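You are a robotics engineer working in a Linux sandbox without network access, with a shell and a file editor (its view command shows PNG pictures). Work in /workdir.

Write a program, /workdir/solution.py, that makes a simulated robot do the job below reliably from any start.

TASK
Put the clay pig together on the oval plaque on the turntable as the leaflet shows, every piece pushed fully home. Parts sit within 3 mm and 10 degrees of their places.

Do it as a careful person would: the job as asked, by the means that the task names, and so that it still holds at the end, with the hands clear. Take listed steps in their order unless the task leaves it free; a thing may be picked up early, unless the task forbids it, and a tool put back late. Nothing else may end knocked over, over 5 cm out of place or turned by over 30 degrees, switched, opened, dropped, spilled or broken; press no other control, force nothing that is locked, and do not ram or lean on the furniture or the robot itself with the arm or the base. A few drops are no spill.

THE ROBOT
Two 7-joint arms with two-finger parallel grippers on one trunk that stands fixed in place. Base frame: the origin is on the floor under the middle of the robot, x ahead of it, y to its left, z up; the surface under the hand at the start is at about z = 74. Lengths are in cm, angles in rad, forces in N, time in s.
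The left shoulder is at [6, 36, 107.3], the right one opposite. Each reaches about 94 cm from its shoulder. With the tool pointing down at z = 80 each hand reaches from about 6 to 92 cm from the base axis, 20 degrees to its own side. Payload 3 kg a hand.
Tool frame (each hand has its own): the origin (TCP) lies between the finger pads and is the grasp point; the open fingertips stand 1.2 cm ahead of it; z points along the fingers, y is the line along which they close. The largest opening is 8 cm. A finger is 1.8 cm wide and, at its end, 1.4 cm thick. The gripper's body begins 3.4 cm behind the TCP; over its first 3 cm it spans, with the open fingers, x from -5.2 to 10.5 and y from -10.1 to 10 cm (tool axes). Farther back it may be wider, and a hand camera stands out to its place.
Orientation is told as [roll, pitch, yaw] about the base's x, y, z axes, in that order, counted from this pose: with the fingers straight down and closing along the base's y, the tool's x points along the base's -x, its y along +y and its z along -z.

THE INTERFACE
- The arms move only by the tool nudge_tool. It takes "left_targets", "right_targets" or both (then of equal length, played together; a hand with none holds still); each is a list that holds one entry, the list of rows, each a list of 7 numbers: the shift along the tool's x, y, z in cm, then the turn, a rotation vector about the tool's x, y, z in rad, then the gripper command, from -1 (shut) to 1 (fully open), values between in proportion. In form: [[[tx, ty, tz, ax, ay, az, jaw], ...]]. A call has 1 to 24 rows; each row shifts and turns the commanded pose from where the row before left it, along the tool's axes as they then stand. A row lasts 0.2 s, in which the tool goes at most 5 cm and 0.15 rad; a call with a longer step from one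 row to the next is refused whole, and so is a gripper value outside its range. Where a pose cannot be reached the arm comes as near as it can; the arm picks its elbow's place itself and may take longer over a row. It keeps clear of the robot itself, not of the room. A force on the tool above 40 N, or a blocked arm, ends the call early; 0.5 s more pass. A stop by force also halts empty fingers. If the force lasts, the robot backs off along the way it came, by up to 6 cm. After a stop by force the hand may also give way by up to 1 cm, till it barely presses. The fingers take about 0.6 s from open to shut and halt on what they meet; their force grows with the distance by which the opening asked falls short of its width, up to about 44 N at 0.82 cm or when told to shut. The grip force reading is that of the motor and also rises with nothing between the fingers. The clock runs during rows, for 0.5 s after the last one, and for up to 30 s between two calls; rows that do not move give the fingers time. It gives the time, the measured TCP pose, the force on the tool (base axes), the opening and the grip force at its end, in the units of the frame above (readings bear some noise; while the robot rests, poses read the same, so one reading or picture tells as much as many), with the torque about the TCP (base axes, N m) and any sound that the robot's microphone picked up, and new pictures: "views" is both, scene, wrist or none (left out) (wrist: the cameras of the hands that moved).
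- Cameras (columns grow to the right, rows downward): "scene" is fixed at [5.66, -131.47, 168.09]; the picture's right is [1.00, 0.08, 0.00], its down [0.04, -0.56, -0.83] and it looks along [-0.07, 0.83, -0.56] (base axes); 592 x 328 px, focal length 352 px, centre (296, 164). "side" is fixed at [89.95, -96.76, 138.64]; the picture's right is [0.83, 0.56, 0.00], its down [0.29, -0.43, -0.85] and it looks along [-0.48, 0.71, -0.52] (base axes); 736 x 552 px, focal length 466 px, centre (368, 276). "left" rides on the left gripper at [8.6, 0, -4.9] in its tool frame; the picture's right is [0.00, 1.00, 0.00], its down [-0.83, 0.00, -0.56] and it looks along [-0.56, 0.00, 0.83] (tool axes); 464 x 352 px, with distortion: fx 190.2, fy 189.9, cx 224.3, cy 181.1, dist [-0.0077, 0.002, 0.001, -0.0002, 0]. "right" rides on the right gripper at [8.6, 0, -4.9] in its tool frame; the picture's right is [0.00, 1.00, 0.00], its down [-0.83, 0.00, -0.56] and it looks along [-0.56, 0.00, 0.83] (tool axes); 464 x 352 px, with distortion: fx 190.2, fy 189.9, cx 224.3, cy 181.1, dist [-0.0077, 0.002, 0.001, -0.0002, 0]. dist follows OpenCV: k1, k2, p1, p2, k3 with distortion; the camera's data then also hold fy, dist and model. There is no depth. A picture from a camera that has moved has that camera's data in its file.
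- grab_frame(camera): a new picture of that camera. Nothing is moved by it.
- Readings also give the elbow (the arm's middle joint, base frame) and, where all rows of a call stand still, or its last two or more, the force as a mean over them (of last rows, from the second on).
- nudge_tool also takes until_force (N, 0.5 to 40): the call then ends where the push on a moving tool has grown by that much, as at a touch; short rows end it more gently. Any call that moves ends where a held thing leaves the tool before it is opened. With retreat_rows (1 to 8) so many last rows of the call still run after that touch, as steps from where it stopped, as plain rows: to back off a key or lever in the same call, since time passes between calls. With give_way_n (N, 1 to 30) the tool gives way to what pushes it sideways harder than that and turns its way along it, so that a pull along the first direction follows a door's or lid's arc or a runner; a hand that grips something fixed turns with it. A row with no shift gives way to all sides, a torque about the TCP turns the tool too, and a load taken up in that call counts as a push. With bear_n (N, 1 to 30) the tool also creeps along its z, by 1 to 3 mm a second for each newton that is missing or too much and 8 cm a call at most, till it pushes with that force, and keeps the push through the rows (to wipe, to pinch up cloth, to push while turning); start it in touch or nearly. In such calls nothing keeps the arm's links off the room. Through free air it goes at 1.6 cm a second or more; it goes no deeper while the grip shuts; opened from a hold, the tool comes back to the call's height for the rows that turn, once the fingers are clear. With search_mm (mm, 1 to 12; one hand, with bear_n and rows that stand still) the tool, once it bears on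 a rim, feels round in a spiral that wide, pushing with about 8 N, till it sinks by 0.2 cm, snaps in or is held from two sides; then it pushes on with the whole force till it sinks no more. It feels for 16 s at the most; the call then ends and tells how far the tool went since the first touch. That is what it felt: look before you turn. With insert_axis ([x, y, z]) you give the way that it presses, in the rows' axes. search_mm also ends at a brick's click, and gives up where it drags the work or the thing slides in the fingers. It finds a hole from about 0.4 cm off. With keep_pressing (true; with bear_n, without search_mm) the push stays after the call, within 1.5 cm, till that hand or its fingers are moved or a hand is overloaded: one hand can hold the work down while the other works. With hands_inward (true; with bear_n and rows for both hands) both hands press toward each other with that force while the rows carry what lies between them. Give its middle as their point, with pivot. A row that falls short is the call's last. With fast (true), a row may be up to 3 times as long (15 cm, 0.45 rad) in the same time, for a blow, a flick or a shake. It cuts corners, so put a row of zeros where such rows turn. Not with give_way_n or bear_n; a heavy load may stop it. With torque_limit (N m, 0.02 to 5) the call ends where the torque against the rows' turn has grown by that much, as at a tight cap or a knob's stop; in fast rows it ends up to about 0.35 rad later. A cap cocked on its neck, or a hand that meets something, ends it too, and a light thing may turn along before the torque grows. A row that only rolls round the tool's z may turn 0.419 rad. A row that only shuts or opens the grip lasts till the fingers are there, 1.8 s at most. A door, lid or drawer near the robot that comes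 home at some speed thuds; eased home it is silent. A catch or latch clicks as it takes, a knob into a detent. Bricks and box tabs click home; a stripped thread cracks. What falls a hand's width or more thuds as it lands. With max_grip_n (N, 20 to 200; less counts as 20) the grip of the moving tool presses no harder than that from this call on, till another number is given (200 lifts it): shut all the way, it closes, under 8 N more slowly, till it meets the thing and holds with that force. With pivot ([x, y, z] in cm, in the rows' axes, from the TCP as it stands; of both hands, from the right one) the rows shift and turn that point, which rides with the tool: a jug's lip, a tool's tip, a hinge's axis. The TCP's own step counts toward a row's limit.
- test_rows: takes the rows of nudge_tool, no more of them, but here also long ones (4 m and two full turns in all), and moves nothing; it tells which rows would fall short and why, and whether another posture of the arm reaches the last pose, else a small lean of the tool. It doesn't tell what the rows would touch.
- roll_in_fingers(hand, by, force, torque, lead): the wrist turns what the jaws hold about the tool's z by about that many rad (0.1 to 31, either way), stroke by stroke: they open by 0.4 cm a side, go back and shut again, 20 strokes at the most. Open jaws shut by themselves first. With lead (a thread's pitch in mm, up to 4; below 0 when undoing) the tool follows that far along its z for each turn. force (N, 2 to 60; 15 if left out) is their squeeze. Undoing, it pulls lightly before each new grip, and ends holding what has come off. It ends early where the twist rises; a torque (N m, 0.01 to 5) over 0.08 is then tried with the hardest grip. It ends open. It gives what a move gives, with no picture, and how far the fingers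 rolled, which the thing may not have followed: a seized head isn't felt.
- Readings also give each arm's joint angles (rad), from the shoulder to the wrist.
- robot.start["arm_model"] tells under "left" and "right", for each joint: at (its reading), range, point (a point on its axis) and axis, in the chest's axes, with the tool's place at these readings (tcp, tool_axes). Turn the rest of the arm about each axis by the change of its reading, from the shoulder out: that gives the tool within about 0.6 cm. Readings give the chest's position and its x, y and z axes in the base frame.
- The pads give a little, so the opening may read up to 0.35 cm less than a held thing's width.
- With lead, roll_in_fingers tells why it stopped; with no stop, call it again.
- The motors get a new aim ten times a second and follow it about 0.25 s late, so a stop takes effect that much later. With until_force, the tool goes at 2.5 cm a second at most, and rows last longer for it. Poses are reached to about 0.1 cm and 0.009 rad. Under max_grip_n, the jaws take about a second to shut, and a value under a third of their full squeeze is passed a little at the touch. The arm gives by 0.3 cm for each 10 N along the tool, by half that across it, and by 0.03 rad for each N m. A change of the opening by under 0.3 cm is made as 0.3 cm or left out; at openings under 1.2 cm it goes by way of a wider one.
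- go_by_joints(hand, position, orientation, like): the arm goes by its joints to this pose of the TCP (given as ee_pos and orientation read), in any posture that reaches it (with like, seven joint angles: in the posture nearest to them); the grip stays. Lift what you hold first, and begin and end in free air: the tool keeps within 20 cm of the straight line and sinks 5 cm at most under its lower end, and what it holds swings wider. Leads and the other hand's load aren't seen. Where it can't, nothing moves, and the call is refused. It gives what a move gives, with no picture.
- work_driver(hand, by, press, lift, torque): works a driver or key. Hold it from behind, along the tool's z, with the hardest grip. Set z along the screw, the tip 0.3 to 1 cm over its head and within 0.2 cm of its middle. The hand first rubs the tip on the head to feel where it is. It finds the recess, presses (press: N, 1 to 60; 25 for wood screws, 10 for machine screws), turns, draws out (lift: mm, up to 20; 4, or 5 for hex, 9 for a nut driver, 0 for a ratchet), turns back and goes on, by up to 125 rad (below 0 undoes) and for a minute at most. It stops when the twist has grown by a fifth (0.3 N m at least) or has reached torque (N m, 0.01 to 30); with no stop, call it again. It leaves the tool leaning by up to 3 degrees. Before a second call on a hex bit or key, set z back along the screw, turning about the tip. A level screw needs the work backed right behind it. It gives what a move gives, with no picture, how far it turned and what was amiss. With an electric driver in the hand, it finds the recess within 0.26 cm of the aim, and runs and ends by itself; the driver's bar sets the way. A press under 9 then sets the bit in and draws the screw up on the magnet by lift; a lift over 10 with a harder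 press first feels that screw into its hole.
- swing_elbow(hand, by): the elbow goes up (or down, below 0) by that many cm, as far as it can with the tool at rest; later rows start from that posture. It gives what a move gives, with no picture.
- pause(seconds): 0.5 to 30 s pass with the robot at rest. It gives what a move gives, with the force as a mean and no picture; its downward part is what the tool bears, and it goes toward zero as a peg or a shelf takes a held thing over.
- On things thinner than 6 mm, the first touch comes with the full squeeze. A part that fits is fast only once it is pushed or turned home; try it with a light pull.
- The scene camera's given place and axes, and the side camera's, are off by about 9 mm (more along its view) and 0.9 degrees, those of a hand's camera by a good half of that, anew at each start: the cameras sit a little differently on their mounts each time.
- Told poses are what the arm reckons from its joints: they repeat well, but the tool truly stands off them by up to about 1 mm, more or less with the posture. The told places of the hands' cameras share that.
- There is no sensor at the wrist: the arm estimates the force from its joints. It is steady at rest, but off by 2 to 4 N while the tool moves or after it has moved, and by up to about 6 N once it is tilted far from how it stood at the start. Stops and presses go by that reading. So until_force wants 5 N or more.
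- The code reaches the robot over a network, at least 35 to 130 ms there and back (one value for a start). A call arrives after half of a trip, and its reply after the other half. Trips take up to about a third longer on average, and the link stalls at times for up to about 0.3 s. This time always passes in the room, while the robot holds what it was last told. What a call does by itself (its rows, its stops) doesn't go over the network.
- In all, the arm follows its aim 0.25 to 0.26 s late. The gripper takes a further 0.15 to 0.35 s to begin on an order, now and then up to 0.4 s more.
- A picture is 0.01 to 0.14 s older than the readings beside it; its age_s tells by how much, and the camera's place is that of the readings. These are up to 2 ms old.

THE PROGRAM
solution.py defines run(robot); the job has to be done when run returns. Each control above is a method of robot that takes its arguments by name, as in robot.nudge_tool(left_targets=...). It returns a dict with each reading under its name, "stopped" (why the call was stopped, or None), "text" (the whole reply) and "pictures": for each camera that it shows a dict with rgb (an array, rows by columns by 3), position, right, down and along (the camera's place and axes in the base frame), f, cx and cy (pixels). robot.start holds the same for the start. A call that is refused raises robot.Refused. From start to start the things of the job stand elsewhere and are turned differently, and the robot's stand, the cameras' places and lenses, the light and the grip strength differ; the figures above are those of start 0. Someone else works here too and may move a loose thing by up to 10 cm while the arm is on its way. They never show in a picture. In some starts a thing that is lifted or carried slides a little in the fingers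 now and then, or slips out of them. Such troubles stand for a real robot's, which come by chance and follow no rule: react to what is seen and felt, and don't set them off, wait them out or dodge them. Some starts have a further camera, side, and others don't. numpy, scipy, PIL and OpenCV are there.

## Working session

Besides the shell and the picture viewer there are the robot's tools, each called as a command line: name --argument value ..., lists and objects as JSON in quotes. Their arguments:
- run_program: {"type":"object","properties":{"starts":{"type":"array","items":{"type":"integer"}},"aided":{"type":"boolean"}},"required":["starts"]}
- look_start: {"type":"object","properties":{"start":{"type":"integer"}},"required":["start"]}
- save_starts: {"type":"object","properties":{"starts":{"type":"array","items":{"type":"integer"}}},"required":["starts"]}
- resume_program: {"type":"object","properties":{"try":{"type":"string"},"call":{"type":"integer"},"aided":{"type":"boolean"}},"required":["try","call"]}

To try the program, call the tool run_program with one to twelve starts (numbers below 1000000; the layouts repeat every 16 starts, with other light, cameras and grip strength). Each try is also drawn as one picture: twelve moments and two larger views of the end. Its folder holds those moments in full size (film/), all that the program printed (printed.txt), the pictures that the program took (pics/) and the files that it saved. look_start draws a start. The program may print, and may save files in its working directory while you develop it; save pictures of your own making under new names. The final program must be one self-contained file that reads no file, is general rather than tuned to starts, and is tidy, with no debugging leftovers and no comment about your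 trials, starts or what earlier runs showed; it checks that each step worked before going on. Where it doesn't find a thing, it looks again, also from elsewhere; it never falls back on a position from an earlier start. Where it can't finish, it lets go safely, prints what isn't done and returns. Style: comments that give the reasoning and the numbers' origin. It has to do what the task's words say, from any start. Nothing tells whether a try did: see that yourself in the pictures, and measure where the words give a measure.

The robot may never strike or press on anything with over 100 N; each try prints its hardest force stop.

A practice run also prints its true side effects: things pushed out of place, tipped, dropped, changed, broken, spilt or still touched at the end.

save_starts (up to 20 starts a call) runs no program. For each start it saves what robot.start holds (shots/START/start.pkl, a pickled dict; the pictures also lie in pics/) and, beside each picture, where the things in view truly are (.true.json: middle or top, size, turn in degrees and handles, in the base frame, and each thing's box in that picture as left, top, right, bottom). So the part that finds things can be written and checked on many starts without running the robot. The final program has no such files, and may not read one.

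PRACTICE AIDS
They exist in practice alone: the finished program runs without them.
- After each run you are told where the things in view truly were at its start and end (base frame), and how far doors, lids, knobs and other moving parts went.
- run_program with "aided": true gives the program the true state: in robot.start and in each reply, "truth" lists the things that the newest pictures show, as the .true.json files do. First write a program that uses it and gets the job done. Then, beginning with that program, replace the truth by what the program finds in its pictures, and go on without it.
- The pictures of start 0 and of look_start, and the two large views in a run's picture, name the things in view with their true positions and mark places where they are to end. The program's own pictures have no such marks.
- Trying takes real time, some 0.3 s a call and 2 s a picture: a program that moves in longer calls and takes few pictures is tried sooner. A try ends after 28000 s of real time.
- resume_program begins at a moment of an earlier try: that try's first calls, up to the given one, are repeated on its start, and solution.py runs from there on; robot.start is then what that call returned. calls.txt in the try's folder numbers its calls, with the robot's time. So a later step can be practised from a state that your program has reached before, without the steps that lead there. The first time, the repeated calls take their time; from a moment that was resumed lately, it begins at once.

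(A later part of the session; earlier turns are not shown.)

run_program --starts '[54,58,59,60,61,62,63,48]' --aided true

```text
start 54: the program ran to its end; ended at 1013 s after 646 calls; force stops 0; side effects: none; picture: runs/024_start54/film.png
truly, at the start (base frame, cm): clay arm middle [77.7, -24.5, 75.7], turned -74.0 degrees; clay arm middle [71.0, -48.5, 75.7], turned -155.0 degrees; curly clay tail middle [48.9, -22.3, 75.6], turned 23.0 degrees; clay pig body middle [72.1, 18.0, 77.6], turned -90.0 degrees; clay collar middle [49.4, 18.0, 75.4], turned 58.0 degrees; clay snout middle [68.7, -22.6, 76.2], turned -30.0 degrees; pointed clay hat middle [77.9, -37.3, 76.9], turned -14.0 degrees; clay ear middle [64.9, -48.6, 75.5], turned 15.0 degrees; clay ear middle [53.4, -37.1, 75.5], turned 58.0 degrees; clay pig head middle [72.1, 29.0, 77.2], turned -90.0 degrees; clay trotter middle [62.1, 20.2, 75.9], turned -37.0 degrees; clay trotter middle [50.0, 26.2, 75.9], turned -55.0 degrees; clay apple middle [49.7, 32.2, 76.1], turned -108.0 degrees; oval clay plaque middle [65.1, -5.0, 85.9], turned -90.0 degrees; figure turntable plate middle [65.1, -5.0, 80.3], turned to -0.0 degrees (shut 0.0, open 360.0); figure turntable middle [65.1, -5.0, 77.1], turned -90.0 degrees
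truly, at the end (base frame, cm): clay arm middle [64.0, -2.7, 86.1], turned -138.0 degrees; clay arm middle [64.1, -7.5, 86.1], turned -39.0 degrees; curly clay tail middle [69.3, -4.9, 84.4], turned 81.0 degrees; clay pig body middle [66.2, -5.0, 85.0], turned -88.0 degrees; clay collar middle [66.3, -5.0, 88.3], turned 60.0 degrees; clay snout middle [63.6, -5.1, 91.0], turned 90.0 degrees; pointed clay hat middle [66.3, -5.1, 94.4], turned -43.0 degrees; clay ear middle [66.4, -7.7, 93.1], turned 81.0 degrees; clay ear middle [66.2, -2.4, 93.0], turned 92.0 degrees; clay pig head middle [66.3, -5.1, 91.2], turned -89.0 degrees; clay trotter middle [61.4, -2.6, 83.3], turned -89.0 degrees; clay trotter middle [61.5, -7.8, 83.3], turned -89.0 degrees; clay apple middle [65.2, -10.8, 83.5], turned -69.0 degrees; dowel block middle [64.2, -33.0, 75.8], turned -90.0 degrees
truly, parts that move: figure turntable plate turns from 0 (shut) to 360 (open) degrees: -0 at the start, -2 to 4.8 on the way, 1.5 at the end

start 58: the program ran to its end; ended at 996 s after 652 calls; force stops 0; side effects: none; picture: runs/024_start58/film.png
truly, at the start (base frame, cm): clay arm middle [59.0, -47.6, 75.7], turned -9.0 degrees; clay arm middle [74.1, -37.5, 75.7], turned -179.0 degrees; curly clay tail middle [73.9, -40.7, 75.6], turned -142.0 degrees; clay pig body middle [67.1, 18.0, 77.6], turned -90.0 degrees; clay collar middle [54.6, 38.1, 75.4], turned 13.0 degrees; clay snout middle [65.1, -46.8, 76.2], turned -18.0 degrees; pointed clay hat middle [76.1, -21.5, 76.9], turned 75.0 degrees; clay ear middle [68.8, -24.9, 75.5], turned 38.0 degrees; clay ear middle [75.9, -28.7, 75.5], turned -33.0 degrees; clay pig head middle [67.1, 29.0, 77.2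], turned -90.0 degrees; clay trotter middle [47.1, 14.8, 75.9], turned -161.0 degrees; clay trotter middle [66.9, 11.1, 75.9], turned -127.0 degrees; clay apple middle [53.2, 10.9, 76.1], turned -69.0 degrees; dowel block middle [59.1, -33.0, 75.8], turned -90.0 degrees; oval clay plaque middle [60.1, -5.0, 85.9], turned -90.0 degrees; figure turntable plate middle [60.1, -5.0, 80.3], turned to 0.0 degrees (shut 0.0, open 360.0)
truly, at the end (base frame, cm): clay arm middle [59.3, -2.2, 86.1], turned -131.0 degrees; clay arm middle [59.2, -7.0, 86.1], turned -42.0 degrees; curly clay tail middle [64.6, -4.7, 84.4], turned 100.0 degrees; clay pig body middle [61.5, -4.6, 85.0], turned -91.0 degrees; clay collar middle [61.6, -4.7, 88.3], turned 21.0 degrees; clay snout middle [58.9, -4.6, 91.0], turned -91.0 degrees; pointed clay hat middle [61.6, -4.6, 94.4], turned 28.0 degrees; clay ear middle [61.6, -2.0, 93.0], turned 92.0 degrees; clay ear middle [61.5, -7.3, 93.0], turned 89.0 degrees; clay pig head middle [61.6, -4.6, 91.2], turned -91.0 degrees; clay trotter middle [56.6, -7.1, 83.3], turned -92.0 degrees; clay trotter middle [56.8, -1.9, 83.3], turned -93.0 degrees; clay apple middle [60.2, -10.3, 83.5], turned 113.0 degrees; dowel block middle [59.1, -33.0, 75.8], turned -90.0 degrees; oval clay plaque middle [60.3, -4.6, 85.9], turned -91.0 degrees
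truly, parts that move: figure turntable plate turns from 0 (shut) to 360 (open) degrees: 0 at the start, -2.3 to 3 on the way, -2.2 at the end

start 59: the program ran to its end; ended at 1200 s after 756 calls; force stops 0; side effects: none; picture: runs/024_start59/film.png
truly, at the start (base frame, cm): clay arm middle [44.5, -37.7, 75.7], turned -79.0 degrees; clay arm middle [59.0, -42.6, 75.7], turned 124.0 degrees; curly clay tail middle [63.5, -22.7, 75.6], turned 3.0 degrees; clay pig body middle [62.1, 23.0, 77.6], turned -90.0 degrees; clay collar middle [70.3, 27.7, 75.4], turned -63.0 degrees; clay snout middle [68.1, -13.2, 76.2], turned -16.0 degrees; pointed clay hat middle [42.0, -16.9, 76.9], turned -157.0 degrees; clay ear middle [71.2, -8.0, 75.5], turned -77.0 degrees; clay ear middle [64.0, -17.3, 75.5], turned 152.0 degrees; clay pig head middle [62.1, 34.0, 77.2], turned -90.0 degrees; clay trotter middle [48.5, 17.8, 75.9], turned 94.0 degrees; clay trotter middle [68.3, 40.3, 75.9], turned 147.0 degrees; clay apple middle [41.8, 18.8, 76.1], turned -101.0 degrees; oval clay plaque middle [55.1, 0.0, 85.9], turned -90.0 degrees; figure turntable plate middle [55.1, 0.0, 80.3], turned to 0.0 degrees (shut 0.0, open 360.0); dowel block middle [54.1, -28.0, 75.8], turned -90.0 degrees
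truly, at the end (base frame, cm): clay arm middle [51.1, 0.7, 86.1], turned -86.0 degrees; clay arm middle [53.3, -3.5, 86.1], turned -13.0 degrees; curly clay tail middle [56.8, 1.0, 84.4], turned 129.0 degrees; clay pig body middle [54.1, -0.4, 85.0], turned -62.0 degrees; clay collar middle [54.2, -0.3, 88.3], turned -34.0 degrees; clay snout middle [51.8, -1.5, 91.0], turned 115.0 degrees; pointed clay hat middle [54.2, -0.4, 94.4], turned -156.0 degrees; clay ear middle [53.1, 2.0, 93.0], turned -63.0 degrees; clay ear middle [55.3, -2.8, 93.0], turned 115.0 degrees; clay pig head middle [54.2, -0.4, 91.2], turned -66.0 degrees; clay trotter middle [48.7, 0.0, 83.3], turned -64.0 degrees; clay trotter middle [50.9, -4.8, 83.3], turned -66.0 degrees; clay apple middle [55.5, -6.1, 83.5], turned 176.0 degrees; dowel block middle [54.1, -28.0, 75.8], turned -90.0 degrees; oval clay plaque middle [53.1, -0.9, 85.9], turned -65.0 degrees
truly, parts that move: figure turntable plate turns from 0 (shut) to 360 (open) degrees: 0 at the start, -3 to 21.4 on the way, 18 at the end

start 60: the program ran to its end; ended at 1106 s after 746 calls; force stops 0; side effects: none; picture: runs/024_start60/film.png
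truly, at the start (base frame, cm): clay arm middle [75.6, -41.9, 75.7], turned 86.0 degrees; clay arm middle [65.0, -47.8, 75.7], turned 6.0 degrees; curly clay tail middle [51.7, -23.9, 75.6], turned 87.0 degrees; clay pig body middle [72.1, 18.0, 77.6], turned -90.0 degrees; clay collar middle [51.6, 31.9, 75.4], turned -149.0 degrees; clay snout middle [82.1, -27.0, 75.3], turned -49.0 degrees; pointed clay hat middle [50.7, -36.8, 76.9], turned 168.0 degrees; clay ear middle [48.1, -30.9, 75.9], turned 66.0 degrees; clay ear middle [52.8, -42.7, 75.5], turned 37.0 degrees; clay pig head middle [72.1, 29.0, 77.2], turned -90.0 degrees; clay trotter middle [50.6, 19.7, 75.9], turned -7.0 degrees; clay trotter middle [79.3, 19.2, 75.9], turned 150.0 degrees; clay apple middle [80.3, 13.7, 76.1], turned 166.0 degrees; dowel block middle [64.1, -33.0, 75.8], turned -90.0 degrees; oval clay plaque middle [65.1, -5.0, 85.9], turned -90.0 degrees; figure turntable plate middle [65.1, -5.0, 80.3], turned to -0.0 degrees (shut 0.0, open 360.0)
truly, at the end (base frame, cm): clay arm middle [64.1, -2.5, 86.1], turned -135.0 degrees; clay arm middle [64.4, -7.2, 86.1], turned -47.0 degrees; curly clay tail middle [69.5, -4.5, 84.4], turned 105.0 degrees; clay pig body middle [66.4, -4.7, 85.0], turned -86.0 degrees; clay collar middle [66.5, -4.7, 88.3], turned -156.0 degrees; clay snout middle [63.9, -4.8, 91.0], turned -88.0 degrees; pointed clay hat middle [66.5, -4.7, 94.4], turned -130.0 degrees; clay ear middle [66.6, -7.4, 93.0], turned 92.0 degrees; clay ear middle [66.4, -2.0, 93.0], turned 92.0 degrees; clay pig head middle [66.5, -4.7, 91.2], turned -88.0 degrees; clay trotter middle [61.9, -7.6, 83.3], turned -87.0 degrees; clay trotter middle [61.6, -2.5, 83.3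], turned -85.0 degrees; clay apple middle [65.7, -10.4, 83.5], turned 165.0 degrees; dowel block middle [64.1, -33.0, 75.8], turned -90.0 degrees
truly, parts that move: figure turntable plate turns from 0 (shut) to 360 (open) degrees: -0 at the start, -1.2 to 7.1 on the way, 3.7 at the end

start 61: the program ran to its end; ended at 1095 s after 697 calls; force stops 0; side effects: none; picture: runs/024_start61/film.png
truly, at the start (base frame, cm): clay arm middle [66.7, -47.4, 75.7], turned -23.0 degrees; clay arm middle [44.6, -50.2, 75.7], turned -83.0 degrees; curly clay tail middle [38.8, -35.5, 75.6], turned 141.0 degrees; clay pig body middle [62.1, 13.0, 77.6], turned -90.0 degrees; clay collar middle [43.3, 9.4, 75.4], turned 12.0 degrees; clay snout middle [48.3, -50.6, 76.5], turned -129.0 degrees; pointed clay hat middle [41.9, -39.0, 75.8], turned -56.0 degrees; clay ear middle [39.7, -31.9, 75.5], turned -147.0 degrees; clay ear middle [50.4, -51.4, 75.5], turned 104.0 degrees; clay pig head middle [62.1, 24.0, 77.2], turned -90.0 degrees; clay apple middle [69.4, 3.7, 76.1], turned 67.0 degrees; oval clay plaque middle [55.1, -10.0, 85.9], turned -90.0 degrees; dowel block middle [54.1, -38.0, 75.8], turned -90.0 degrees; figure turntable plate middle [55.1, -10.0, 80.3], turned to -0.0 degrees (shut 0.0, open 360.0); figure turntable middle [55.1, -10.0, 77.1], turned -90.0 degrees; figure ware board middle [55.1, -10.0, 74.4], turned -90.0 degrees
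truly, at the end (base frame, cm): clay arm middle [54.6, -12.4, 86.2], turned -42.0 degrees; clay arm middle [54.3, -7.6, 86.1], turned -112.0 degrees; curly clay tail middle [59.7, -9.7, 84.4], turned 99.0 degrees; clay pig body middle [56.6, -9.9, 85.0], turned -87.0 degrees; clay collar middle [56.7, -9.8, 88.3], turned 7.0 degrees; clay snout middle [54.0, -10.0, 91.0], turned 93.0 degrees; pointed clay hat middle [56.7, -9.9, 94.4], turned 152.0 degrees; clay ear middle [56.8, -12.6, 93.0], turned 93.0 degrees; clay ear middle [56.5, -7.2, 93.0], turned 93.0 degrees; clay pig head middle [56.7, -9.9, 91.2], turned -87.0 degrees; clay trotter middle [51.7, -7.5, 83.3], turned -88.0 degrees; clay trotter middle [52.0, -12.7, 83.3], turned -89.0 degrees; clay apple middle [55.8, -15.6, 83.5], turned -97.0 degrees; dowel block middle [54.3, -38.0, 75.8], turned -90.0 degrees; oval clay plaque middle [55.5, -9.9, 85.9], turned -87.0 degrees; figure turntable plate middle [55.3, -10.0, 80.3], turned to 2.9 degrees (shut 0.0, open 360.0)
truly, parts that move: figure turntable plate turns from 0 (shut) to 360 (open) degrees: -0 at the start, -0.6 to 8.5 on the way, 2.9 at the end

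start 62: the program ran to its end; ended at 1287 s after 763 calls; force stops 0; side effects: none; picture: runs/024_start62/film.png
truly, at the start (base frame, cm): clay arm middle [52.1, -28.1, 75.7], turned -114.0 degrees; clay arm middle [74.4, -29.4, 75.7], turned 154.0 degrees; curly clay tail middle [79.6, -32.9, 75.6], turned -29.0 degrees; clay pig body middle [72.1, 23.0, 77.6], turned -90.0 degrees; clay collar middle [49.8, 22.3, 75.4], turned -115.0 degrees; clay snout middle [50.1, -35.0, 76.2], turned -1.0 degrees; pointed clay hat middle [52.2, -19.0, 75.8], turned -103.0 degrees; clay ear middle [80.7, -6.2, 75.5], turned -79.0 degrees; clay ear middle [52.9, -23.8, 75.5], turned 71.0 degrees; clay pig head middle [72.1, 34.0, 77.2], turned -90.0 degrees; clay trotter middle [64.6, 27.7, 75.9], turned 49.0 degrees; clay trotter middle [58.9, 24.5, 75.9], turned 144.0 degrees; clay apple middle [62.8, 37.2, 76.1], turned 14.0 degrees; oval clay plaque middle [65.1, 0.0, 85.9], turned -90.0 degrees; figure turntable plate middle [65.1, 0.0, 80.3], turned to 0.0 degrees (shut 0.0, open 360.0); dowel block middle [64.1, -28.0, 75.8], turned -90.0 degrees
truly, at the end (base frame, cm): clay arm middle [64.5, -1.9, 86.1], turned -35.0 degrees; clay arm middle [63.9, 2.8, 86.1], turned -133.0 degrees; curly clay tail middle [69.5, 1.0, 84.4], turned 107.0 degrees; clay pig body middle [66.4, 0.7, 85.0], turned -84.0 degrees; clay collar middle [66.4, 0.8, 88.3], turned -127.0 degrees; clay snout middle [63.8, 0.4, 91.0], turned -84.0 degrees; pointed clay hat middle [66.4, 0.7, 94.4], turned -73.0 degrees; clay ear middle [66.1, 3.4, 93.0], turned 96.0 degrees; clay ear middle [66.7, -2.0, 93.0], turned 96.0 degrees; clay pig head middle [66.5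, 0.7, 91.2], turned -84.0 degrees; clay trotter middle [61.3, 2.5, 83.3], turned -82.0 degrees; clay trotter middle [62.0, -2.6, 83.3], turned -81.0 degrees; clay apple middle [66.0, -5.1, 83.5], turned -138.0 degrees; dowel block middle [64.1, -28.0, 75.8], turned -90.0 degrees
truly, parts that move: figure turntable plate turns from 0 (shut) to 360 (open) degrees: 0 at the start, -0.7 to 16.5 on the way, 10.6 at the end

start 63: the program ran to its end; ended at 2472 s after 1199 calls; force stops 0; side effects: none; picture: runs/024_start63/film.png
truly, at the start (base frame, cm): clay arm middle [46.4, -29.5, 75.7], turned 75.0 degrees; clay arm middle [60.3, -33.7, 75.7], turned 41.0 degrees; curly clay tail middle [55.2, -34.7, 75.6], turned 23.0 degrees; clay pig body middle [67.1, 28.0, 77.6], turned -90.0 degrees; clay collar middle [42.9, 12.5, 75.2], turned 178.0 degrees; clay snout middle [47.1, -17.1, 76.2], turned 133.0 degrees; pointed clay hat middle [70.7, -20.8, 75.8], turned 11.0 degrees; clay ear middle [72.5, -17.1, 75.5], turned -5.0 degrees; clay ear middle [70.3, -36.6, 75.5], turned 45.0 degrees; clay pig head middle [67.1, 39.0, 77.2], turned -90.0 degrees; clay trotter middle [67.6, 20.4, 75.9], turned 100.0 degrees; clay trotter middle [49.1, 39.7, 75.9], turned -147.0 degrees; clay apple middle [51.0, 18.5, 76.1], turned -75.0 degrees; oval clay plaque middle [60.1, 5.0, 85.9], turned -90.0 degrees; figure turntable plate middle [60.1, 5.0, 80.3], turned to 0.0 degrees (shut 0.0, open 360.0); dowel block middle [59.1, -23.0, 75.8], turned -90.0 degrees
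truly, at the end (base frame, cm): clay arm middle [60.2, 2.7, 86.1], turned -23.0 degrees; clay arm middle [58.7, 7.2, 86.1], turned -111.0 degrees; curly clay tail middle [64.5, 6.6, 84.4], turned 120.0 degrees; clay pig body middle [61.5, 5.6, 85.0], turned -71.0 degrees; clay collar middle [61.6, 5.6, 88.3], turned -131.0 degrees; clay snout middle [59.0, 5.0, 91.0], turned 104.0 degrees; pointed clay hat middle [80.6, -21.0, 74.9], turned 70.0 degrees; clay ear middle [60.9, 8.2, 93.0], turned 105.0 degrees; clay ear middle [62.2, 3.0, 93.1], turned 95.0 degrees; clay pig head middle [61.6, 5.6, 91.2], turned -76.0 degrees; clay trotter middle [56.1, 6.5, 83.3], turned -72.0 degrees; clay trotter middle [57.8, 1.6, 83.3], turned -70.0 degrees; clay apple middle [62.2, -0.2, 83.5], turned 42.0 degrees; dowel block middle [59.1, -23.0, 75.8], turned -90.0 degrees; oval clay plaque middle [60.4, 5.2, 85.9], turned -71.0 degrees
truly, parts that move: figure turntable plate turns from 0 (shut) to 360 (open) degrees: 0 at the start, -0.1 to 19.7 on the way, 19 at the end

start 48: the program ran to its end; ended at 1115 s after 597 calls; force stops 0; side effects: none; picture: runs/024_start48/film.png
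truly, at the start (base frame, cm): clay arm middle [47.9, -26.5, 76.0], turned -102.0 degrees; clay arm middle [75.4, -32.4, 75.7], turned 146.0 degrees; curly clay tail middle [80.6, -3.2, 75.6], turned -109.0 degrees; clay pig body middle [72.1, 23.0, 77.6], turned -90.0 degrees; clay collar middle [73.7, 15.0, 75.4], turned 116.0 degrees; clay snout middle [51.2, -22.8, 76.2], turned 179.0 degrees; pointed clay hat middle [52.6, -29.5, 76.9], turned -30.0 degrees; clay ear middle [76.0, -39.6, 75.5], turned 124.0 degrees; clay ear middle [75.7, -36.0, 75.5], turned 17.0 degrees; clay pig head middle [72.1, 34.0, 77.2], turned -90.0 degrees; clay trotter middle [56.5, 40.8, 75.9], turned 61.0 degrees; clay trotter middle [79.7, 8.4, 75.9], turned -107.0 degrees; clay apple middle [79.7, 37.9, 76.1], turned 115.0 degrees; oval clay plaque middle [65.1, 0.0, 85.9], turned -90.0 degrees; figure turntable plate middle [65.1, 0.0, 80.3], turned to 0.0 degrees (shut 0.0, open 360.0); dowel block middle [64.1, -28.0, 75.8], turned -90.0 degrees
truly, at the end (base frame, cm): clay arm middle [63.8, -2.2, 86.1], turned 126.0 degrees; clay arm middle [64.1, 2.6, 86.1], turned -143.0 degrees; curly clay tail middle [69.2, -0.1, 84.4], turned 94.0 degrees; clay pig body middle [66.1, 0.1, 85.0], turned -93.0 degrees; clay collar middle [66.1, 0.1, 88.3], turned 113.0 degrees; clay snout middle [63.6, 0.2, 91.0], turned 87.0 degrees; pointed clay hat middle [52.6, -29.5, 76.9], turned -30.0 degrees; clay ear middle [76.0, -39.6, 75.5], turned 124.0 degrees; clay ear middle [75.7, -36.0, 75.5], turned 17.0 degrees; clay pig head middle [66.3, 0.1, 91.2], turned -94.0 degrees; clay trotter middle [61.3, -2.2, 83.3], turned -92.0 degrees; clay trotter middle [61.6, 2.9, 83.3],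 turned -93.0 degrees; clay apple middle [64.6, -5.5, 83.5], turned -29.0 degrees; oval clay plaque middle [65.0, 0.1, 85.9], turned -94.0 degrees; figure turntable plate middle [64.7, 0.2, 80.3], turned to -6.9 degrees (shut 0.0, open 360.0); figure turntable middle [64.7, 0.2, 77.1], turned -87.0 degrees
truly, parts that move: figure turntable plate turns from 0 (shut) to 360 (open) degrees: 0 at the start, -6.9 to 0.6 on the way, -6.9 at the end
```

```bash
cd /workdir; python3 dev/judge.py '024*'; for s in 63 48; do echo "--- $s"; ./lg 024_start$s | sed 's/the [a-z]* slipped out/slip/g' | tail -n +10 | cut -c1-1800; done; grep -n "Error\|File" runs/024_start*/log.txt | head -12
```

```text
024_start48 body 1.3/0.3 t0 y1.0 | appl 1.5/0.8 t0 | trot 1.2/0.3 t0 y2.0 | trot 0.8/0.3 t0 y1.0 | arm 2.3/0.8 t8 | arm 2.0/0.4 t8 | coll 1.3/0.2 t0 | tail 1.1/0.1 t5 | head 1.3/0.1 t0 y0.0 | snou 2.4/1.4 t9 y1.0 | ear 391.6/131.8 t41 y-69.0 | ear 434.6/-401.9 t41 y-69.0 | hat 370.3/-175.3 t0
024_start54 body 1.3/0.3 t0 y1.0 | appl 0.9/0.8 t0 | trot 0.4/0.3 t0 y0.0 | trot 0.7/0.3 t0 y0.0 | arm 2.4/1.0 t8 | arm 1.9/0.2 t8 | coll 0.8/0.2 t0 | tail 1.0/0.0 t6 | head 0.3/0.1 t0 y0.0 | snou 2.3/1.4 t10 y-1.0 | ear 1.5/0.0 t7 y-10.0 | ear 2.8/0.1 t8 y1.0 | hat 0.3/-0.3 t0
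024_start58 body 0.4/0.3 t0 y0.0 | appl 0.9/0.8 t0 | trot 0.7/0.3 t0 y-1.0 | trot 0.8/0.3 t0 y-2.0 | arm 2.8/1.5 t8 | arm 2.2/0.9 t6 | coll 1.3/0.2 t0 | tail 1.1/0.0 t6 | head 1.0/0.1 t0 y0.0 | snou 2.3/1.4 t9 y0.0 | ear 2.8/0.1 t8 y0.0 | ear 2.3/-0.7 t7 y3.0 | hat 0.3/-0.3 t0
024_start59 body 0.9/0.3 t0 y3.0 | appl 0.8/0.8 t0 | trot 0.4/0.3 t0 y-1.0 | trot 0.6/0.3 t0 y1.0 | arm 1.9/0.4 t8 | arm 1.9/0.3 t8 | coll 1.0/0.2 t0 | tail 1.0/-0.5 t6 | head 0.2/0.1 t0 y-1.0 | snou 1.8/0.8 t9 y1.0 | ear 2.4/-0.4 t8 y1.0 | ear 2.4/-0.4 t8 y3.0 | hat 0.3/-0.3 t0
024_start60 body 1.0/0.3 t0 y0.0 | appl 1.5/0.8 t0 | trot 0.8/0.3 t0 y-1.0 | trot 1.2/0.3 t0 y1.0 | arm 1.9/0.4 t8 | arm 1.8/0.2 t8 | coll 0.3/0.2 t0 | tail 1.1/0.1 t6 | head 0.2/0.1 t0 y-2.0 | snou 1.5/0.4 t9 y0.0 | ear 2.8/0.1 t8 y0.0 | ear 2.8/0.1 t8 y0.0 | hat 0.3/-0.3 t0
024_start61 body 1.2/0.3 t0 y0.0 | appl 0.9/0.8 t0 | trot 0.4/0.3 t0 y-2.0 | trot 0.6/0.3 t0 y-1.0 | arm 1.5/0.8 t6 | arm 2.3/0.8 t6 | coll 0.4/0.2 t0 | tail 1.1/0.1 t5 | head 0.6/0.1 t0 y0.0 | snou 2.3/1.4 t10 y0.0 | ear 2.8/0.1 t8 y0.0 | ear 2.9/0.2 t8 y0.0 | hat 0.3/-0.3 t0
024_start62 body 0.5/0.3 t0 y-2.0 | appl 1.2/0.8 t0 | trot 0.4/0.3 t0 y1.0 | trot 1.1/0.3 t0 y0.0 | arm 2.0/0.6 t8 | arm 2.3/1.0 t8 | coll 1.3/0.2 t0 | tail 1.1/0.1 t6 | head 1.2/0.1 t0 y-2.0 | snou 2.4/1.5 t9 y0.0 | ear 2.9/0.1 t8 y0.0 | ear 3.2/0.3 t8 y0.0 | hat 1.0/-0.3 t0
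024_start63 body 0.5/0.3 t0 y0.0 | appl 1.1/0.8 t0 | trot 0.7/0.3 t0 y1.0 | trot 0.4/0.3 t0 y-1.0 | arm 1.7/0.2 t6 | arm 2.3/0.6 t8 | coll 0.7/0.2 t0 | tail 1.4/0.6 t6 | head 0.7/0.1 t0 y-5.0 | snou 2.0/1.1 t9 y0.0 | ear 1.9/0.5 t7 y-9.0 | ear 2.8/0.0 t8 y1.0 | hat 380.8/-195.3 t106
--- 63
head@447: insp mo:l0.5 @459 se:c0.2 x104**** v833/10 ok [0 0 0] 0d
snout@481: insp Nr-1 Nr0 Nr0 Nr0 mo:r5.6 Nr-1 @494 se:c2.1 Nr-2 x44* Nr1* Nr-1* Nr0* Nr1* Nr-1* v53/0 ok [0 -2 1] 9d
ear@522: PROV Nl0 Nl0 @530 insp insp mo:r10.2 mo:r9.7 @547 se:c2.7 x113********** v25/0 ok [2 0 0] 7d
ear@587: mo:r10.5 @596 se:c3.7 x42***** v71/0 ok [-3 0 0] 8d
hat@621: insp mo:- make mo:- mo:- mo:- mo:- mo:- mo:- mo:- mo:- mo:- mo:- mo:- mo:- sh:r2.2 lay @641 insp mo:- make mo:- mo:- mo:- mo:- mo:- mo:- mo:- mo:- mo:- mo:- mo:- mo:- sh:r2.2 lay @659 insp mo:- make mo:- mo:- mo:- mo:- mo:- mo:- mo:- mo:- mo:- mo:- mo:- mo:- sh:r2.2 lay @675 insp mo:- make mo:- mo:- mo:- mo:- mo:- mo:- mo:- mo:- mo:- mo:- mo:- mo:- sh:r2.2 lay @695 insp mo:- make mo:- mo:- mo:- mo:- mo:- mo:- mo:- mo:- mo:- mo:- mo:- mo:- sh:r2.2 layF @712 insp mo:- make mo:- mo:- mo:- mo:- mo:- mo:- mo:- mo:- mo:- mo:- mo:- mo:- sh:r2.2 lay @733 insp mo:- make mo:- mo:- mo:- mo:- mo:- mo:- mo:- mo:- mo:- mo:- mo:- mo:- sh:r2.9 lay @757 insp mo:- make mo:- mo:- mo:- mo:- mo:- mo:- mo:- mo:- mo:- mo:- mo:- mo:- sh:r2.2 lay @774 insp mo:- make mo:- mo:- mo:- mo:- mo:- mo:- mo:- mo:- mo:- mo:- mo:- mo:- sh:r2.2 lay @790 insp mo:- make mo:- mo:- mo:- mo:- mo:- mo:- mo:- mo:- mo:- mo:- mo:- mo:- sh:r2.2 layF @806 insp mo:- make mo:- mo:- mo:- mo:- mo:- mo:- mo:- mo:- mo:- mo:- mo:- mo:- sh:r2.2 lay @823 PLATE parts['hat'] @841 parts @877 insp mo:- make mo:- mo:- mo:- mo:- mo:- mo:- mo:- mo:- mo:- mo:- mo:- mo:- sh:r2.2 lay @895 insp mo:- make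 mo:- mo:- mo:- mo:- mo:- mo:- mo:- mo:- mo:- mo:- mo:- mo:- sh:r2.2 lay @911 insp mo:- make mo:- mo:- mo:- mo:- mo:- mo:- mo:- mo:- mo:- mo:- mo:- mo:- sh:r2.2 layF @928 insp mo:- make mo:- mo:- mo:- mo:- mo:- mo:- mo:- mo:- mo:- mo:- mo:- mo:- sh:r2.2 lay @945 insp mo:- make mo:- mo:- mo:- mo:- mo:- mo:- mo:- mo:- mo:- mo:- mo:- mo:- sh:r2.2 lay @962 insp mo:- make mo:- mo:- mo:- mo:- mo:- mo:- mo:- mo:- mo:- mo:- mo:- mo:- sh:r2.2 lay @980 insp mo:- make mo:- mo:- mo:- mo:- mo:- mo:- mo:- mo:- mo:- mo:- mo:- mo:- sh:r2.2 lay @1000 insp mo:- make mo:- mo:- mo:- mo:- mo:- mo:- mo:- mo:- mo:- mo:- mo:- mo:- sh:r2.2 lay @1016 ins
FINAL body [0 0 0] 0d | apple | trotter [-1 0 0] 0d | trotter [52 0 0] 0d | arm [1 -2 0] 6d | arm [-2 -1 1] 8d | collar [0 1 0] 0d | tail [0 1 1] 6d | head [0 1 0] 0d | snout [0 -2 1] 9d | ear [2 0 0] 7d | ear [-3 0 0] 8d <END 12 2471.5 2243.987810799>
--- 48
head@490: insp mo:l0.5 @502 se:c0.2 x63***** v983/5 ok [0 1 0] 0d
snout@527: insp Nr6? Nr44? Nr6? Nr44? mo:- make mo:r11.5 sh:r9.7 Nr-80? lay Nr72? @547 insp Nr-78? Nr65? Nr10 mo:r10.6 Nr-69? @561 se:c1.9 Nr-68? x118* Nr-70?***** v7/0 way_0.5s_None way_0.5s_None <Step 11: there is no free way>
ear@592: PROV way_0.4s_None way_0.4s_None <Step 11: there is no free way> @592 PROV way_0.4s_None way_0.6s_None <Step 11: there is no free way> @592 PROV way_0.5s_None way_0.4s_None <Step 11: there is no free way> @592 PROV way_0.5s_None way_0.5s_None <Step 11: there is no free way> @592 PROV way_0.4s_None way_0.5s_None <Step 11: there is no free way> @592 PROV way_0.5s_None way_0.4s_None <Step 11: there is no free way> @592 insp way_0.5s_None way_0.4s_None way_0.5s_None way_0.5s_None way_0.5s_None way_0.5s_None way_0.5s_None way_0.4s_None way_0.3s_None way_0.4s_None way_0.3s_None way_0.4s_None way_0.4s_None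 way_0.4s_None way_0.3s_None way_0.3s_None way_0.5s_None way_0.4s_None way_0.4s_None way_0.4s_None way_0.4s_None way_0.4s_None way_0.4s_None way_0.4s_None way_0.4s_None way_0.3s_None way_0.4s_None way_0.5s_None way_0.4s_None way_0.3s_None way_0.3s_None way_0.3s_None way_0.3s_None way_0.5s_None way_0.5s_None way_0.4s_None way_0.3s_None way_0.3s_None way_0.4s_None way_0.5s_None way_0.4s_None way_0.5s_None way_0.5s_None way_0.4s_None way_0.4s_None way_0.4s_None way_0.5s_None way_0.4s_None way_0.4s_None way_0.5s_None way_0.6s_None way_0.5s_None way_0.4s_None way_0.4s_None way_0.4s_None way_0.6s_None way_0.4s_None way_0.5s_None way_0.4s_None way_0.4s_None way_0.5s_None way_0.4s_None way_0.5s_None way_0.4s_None way_0.6s_None way_0.4s_None way_0.4s_None way_0.4s_None way_0.4s_None way_0.5s_None way_0.5s_None way_0.4s_None way_0.4s_None way_0.6s_None way_0.4s_None way_0.5s_None way_0.5s_None way_0.5s_None way_0.4s_None way_0.5s_None way_0.5s_None way_0.5s_None way_0.5s_None way_0.4s_None way_0.4s_None way_0.5s_None way_0.4s_None way_0.5s_None way_0.5s_None way_0.4s_None way_0.5s_None way_0.4s_None way_0.4s_None way_0.4s_None way_0.4s_None way_0.5s_None way_0.4s_None way_0.4s
FINAL body [-1 -1 0] 0d | apple [-1 0 1] 0d | trotter [-1 1 0] 0d | trotter [1 0 0] 0d | arm [2 -2 1] 8d | arm [-2 -1 0] 8d | collar [-1 -1 0] 0d | tail [0 1 0] 5d | head [-1 1 0] 0d | snout [1 -2 1] 9d <END 10 1115.3 807.706535677>
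```

```bash
cd /workdir && ls && wc -l src/*.py
```

```text
__pycache__
bak
build_final
build_x
dev
fakerun
lastlog
lg
log.txt
offlog
pics
runs
shots
solution.py
src
start0
tool_truth.py
v
   104 src/a_maths.py
    89 src/b_kin.py
    95 src/c_solid.py
   118 src/d_parts.py
   277 src/e_view.py
   187 src/f_room.py
   246 src/g_rig.py
   367 src/h_plan.py
    84 src/i_scene.py
   109 src/j_eyes.py
   328 src/k_find.py
   181 src/m_job.py
   425 src/n_work.py
    11 src/x_run.py
  2621 total
```

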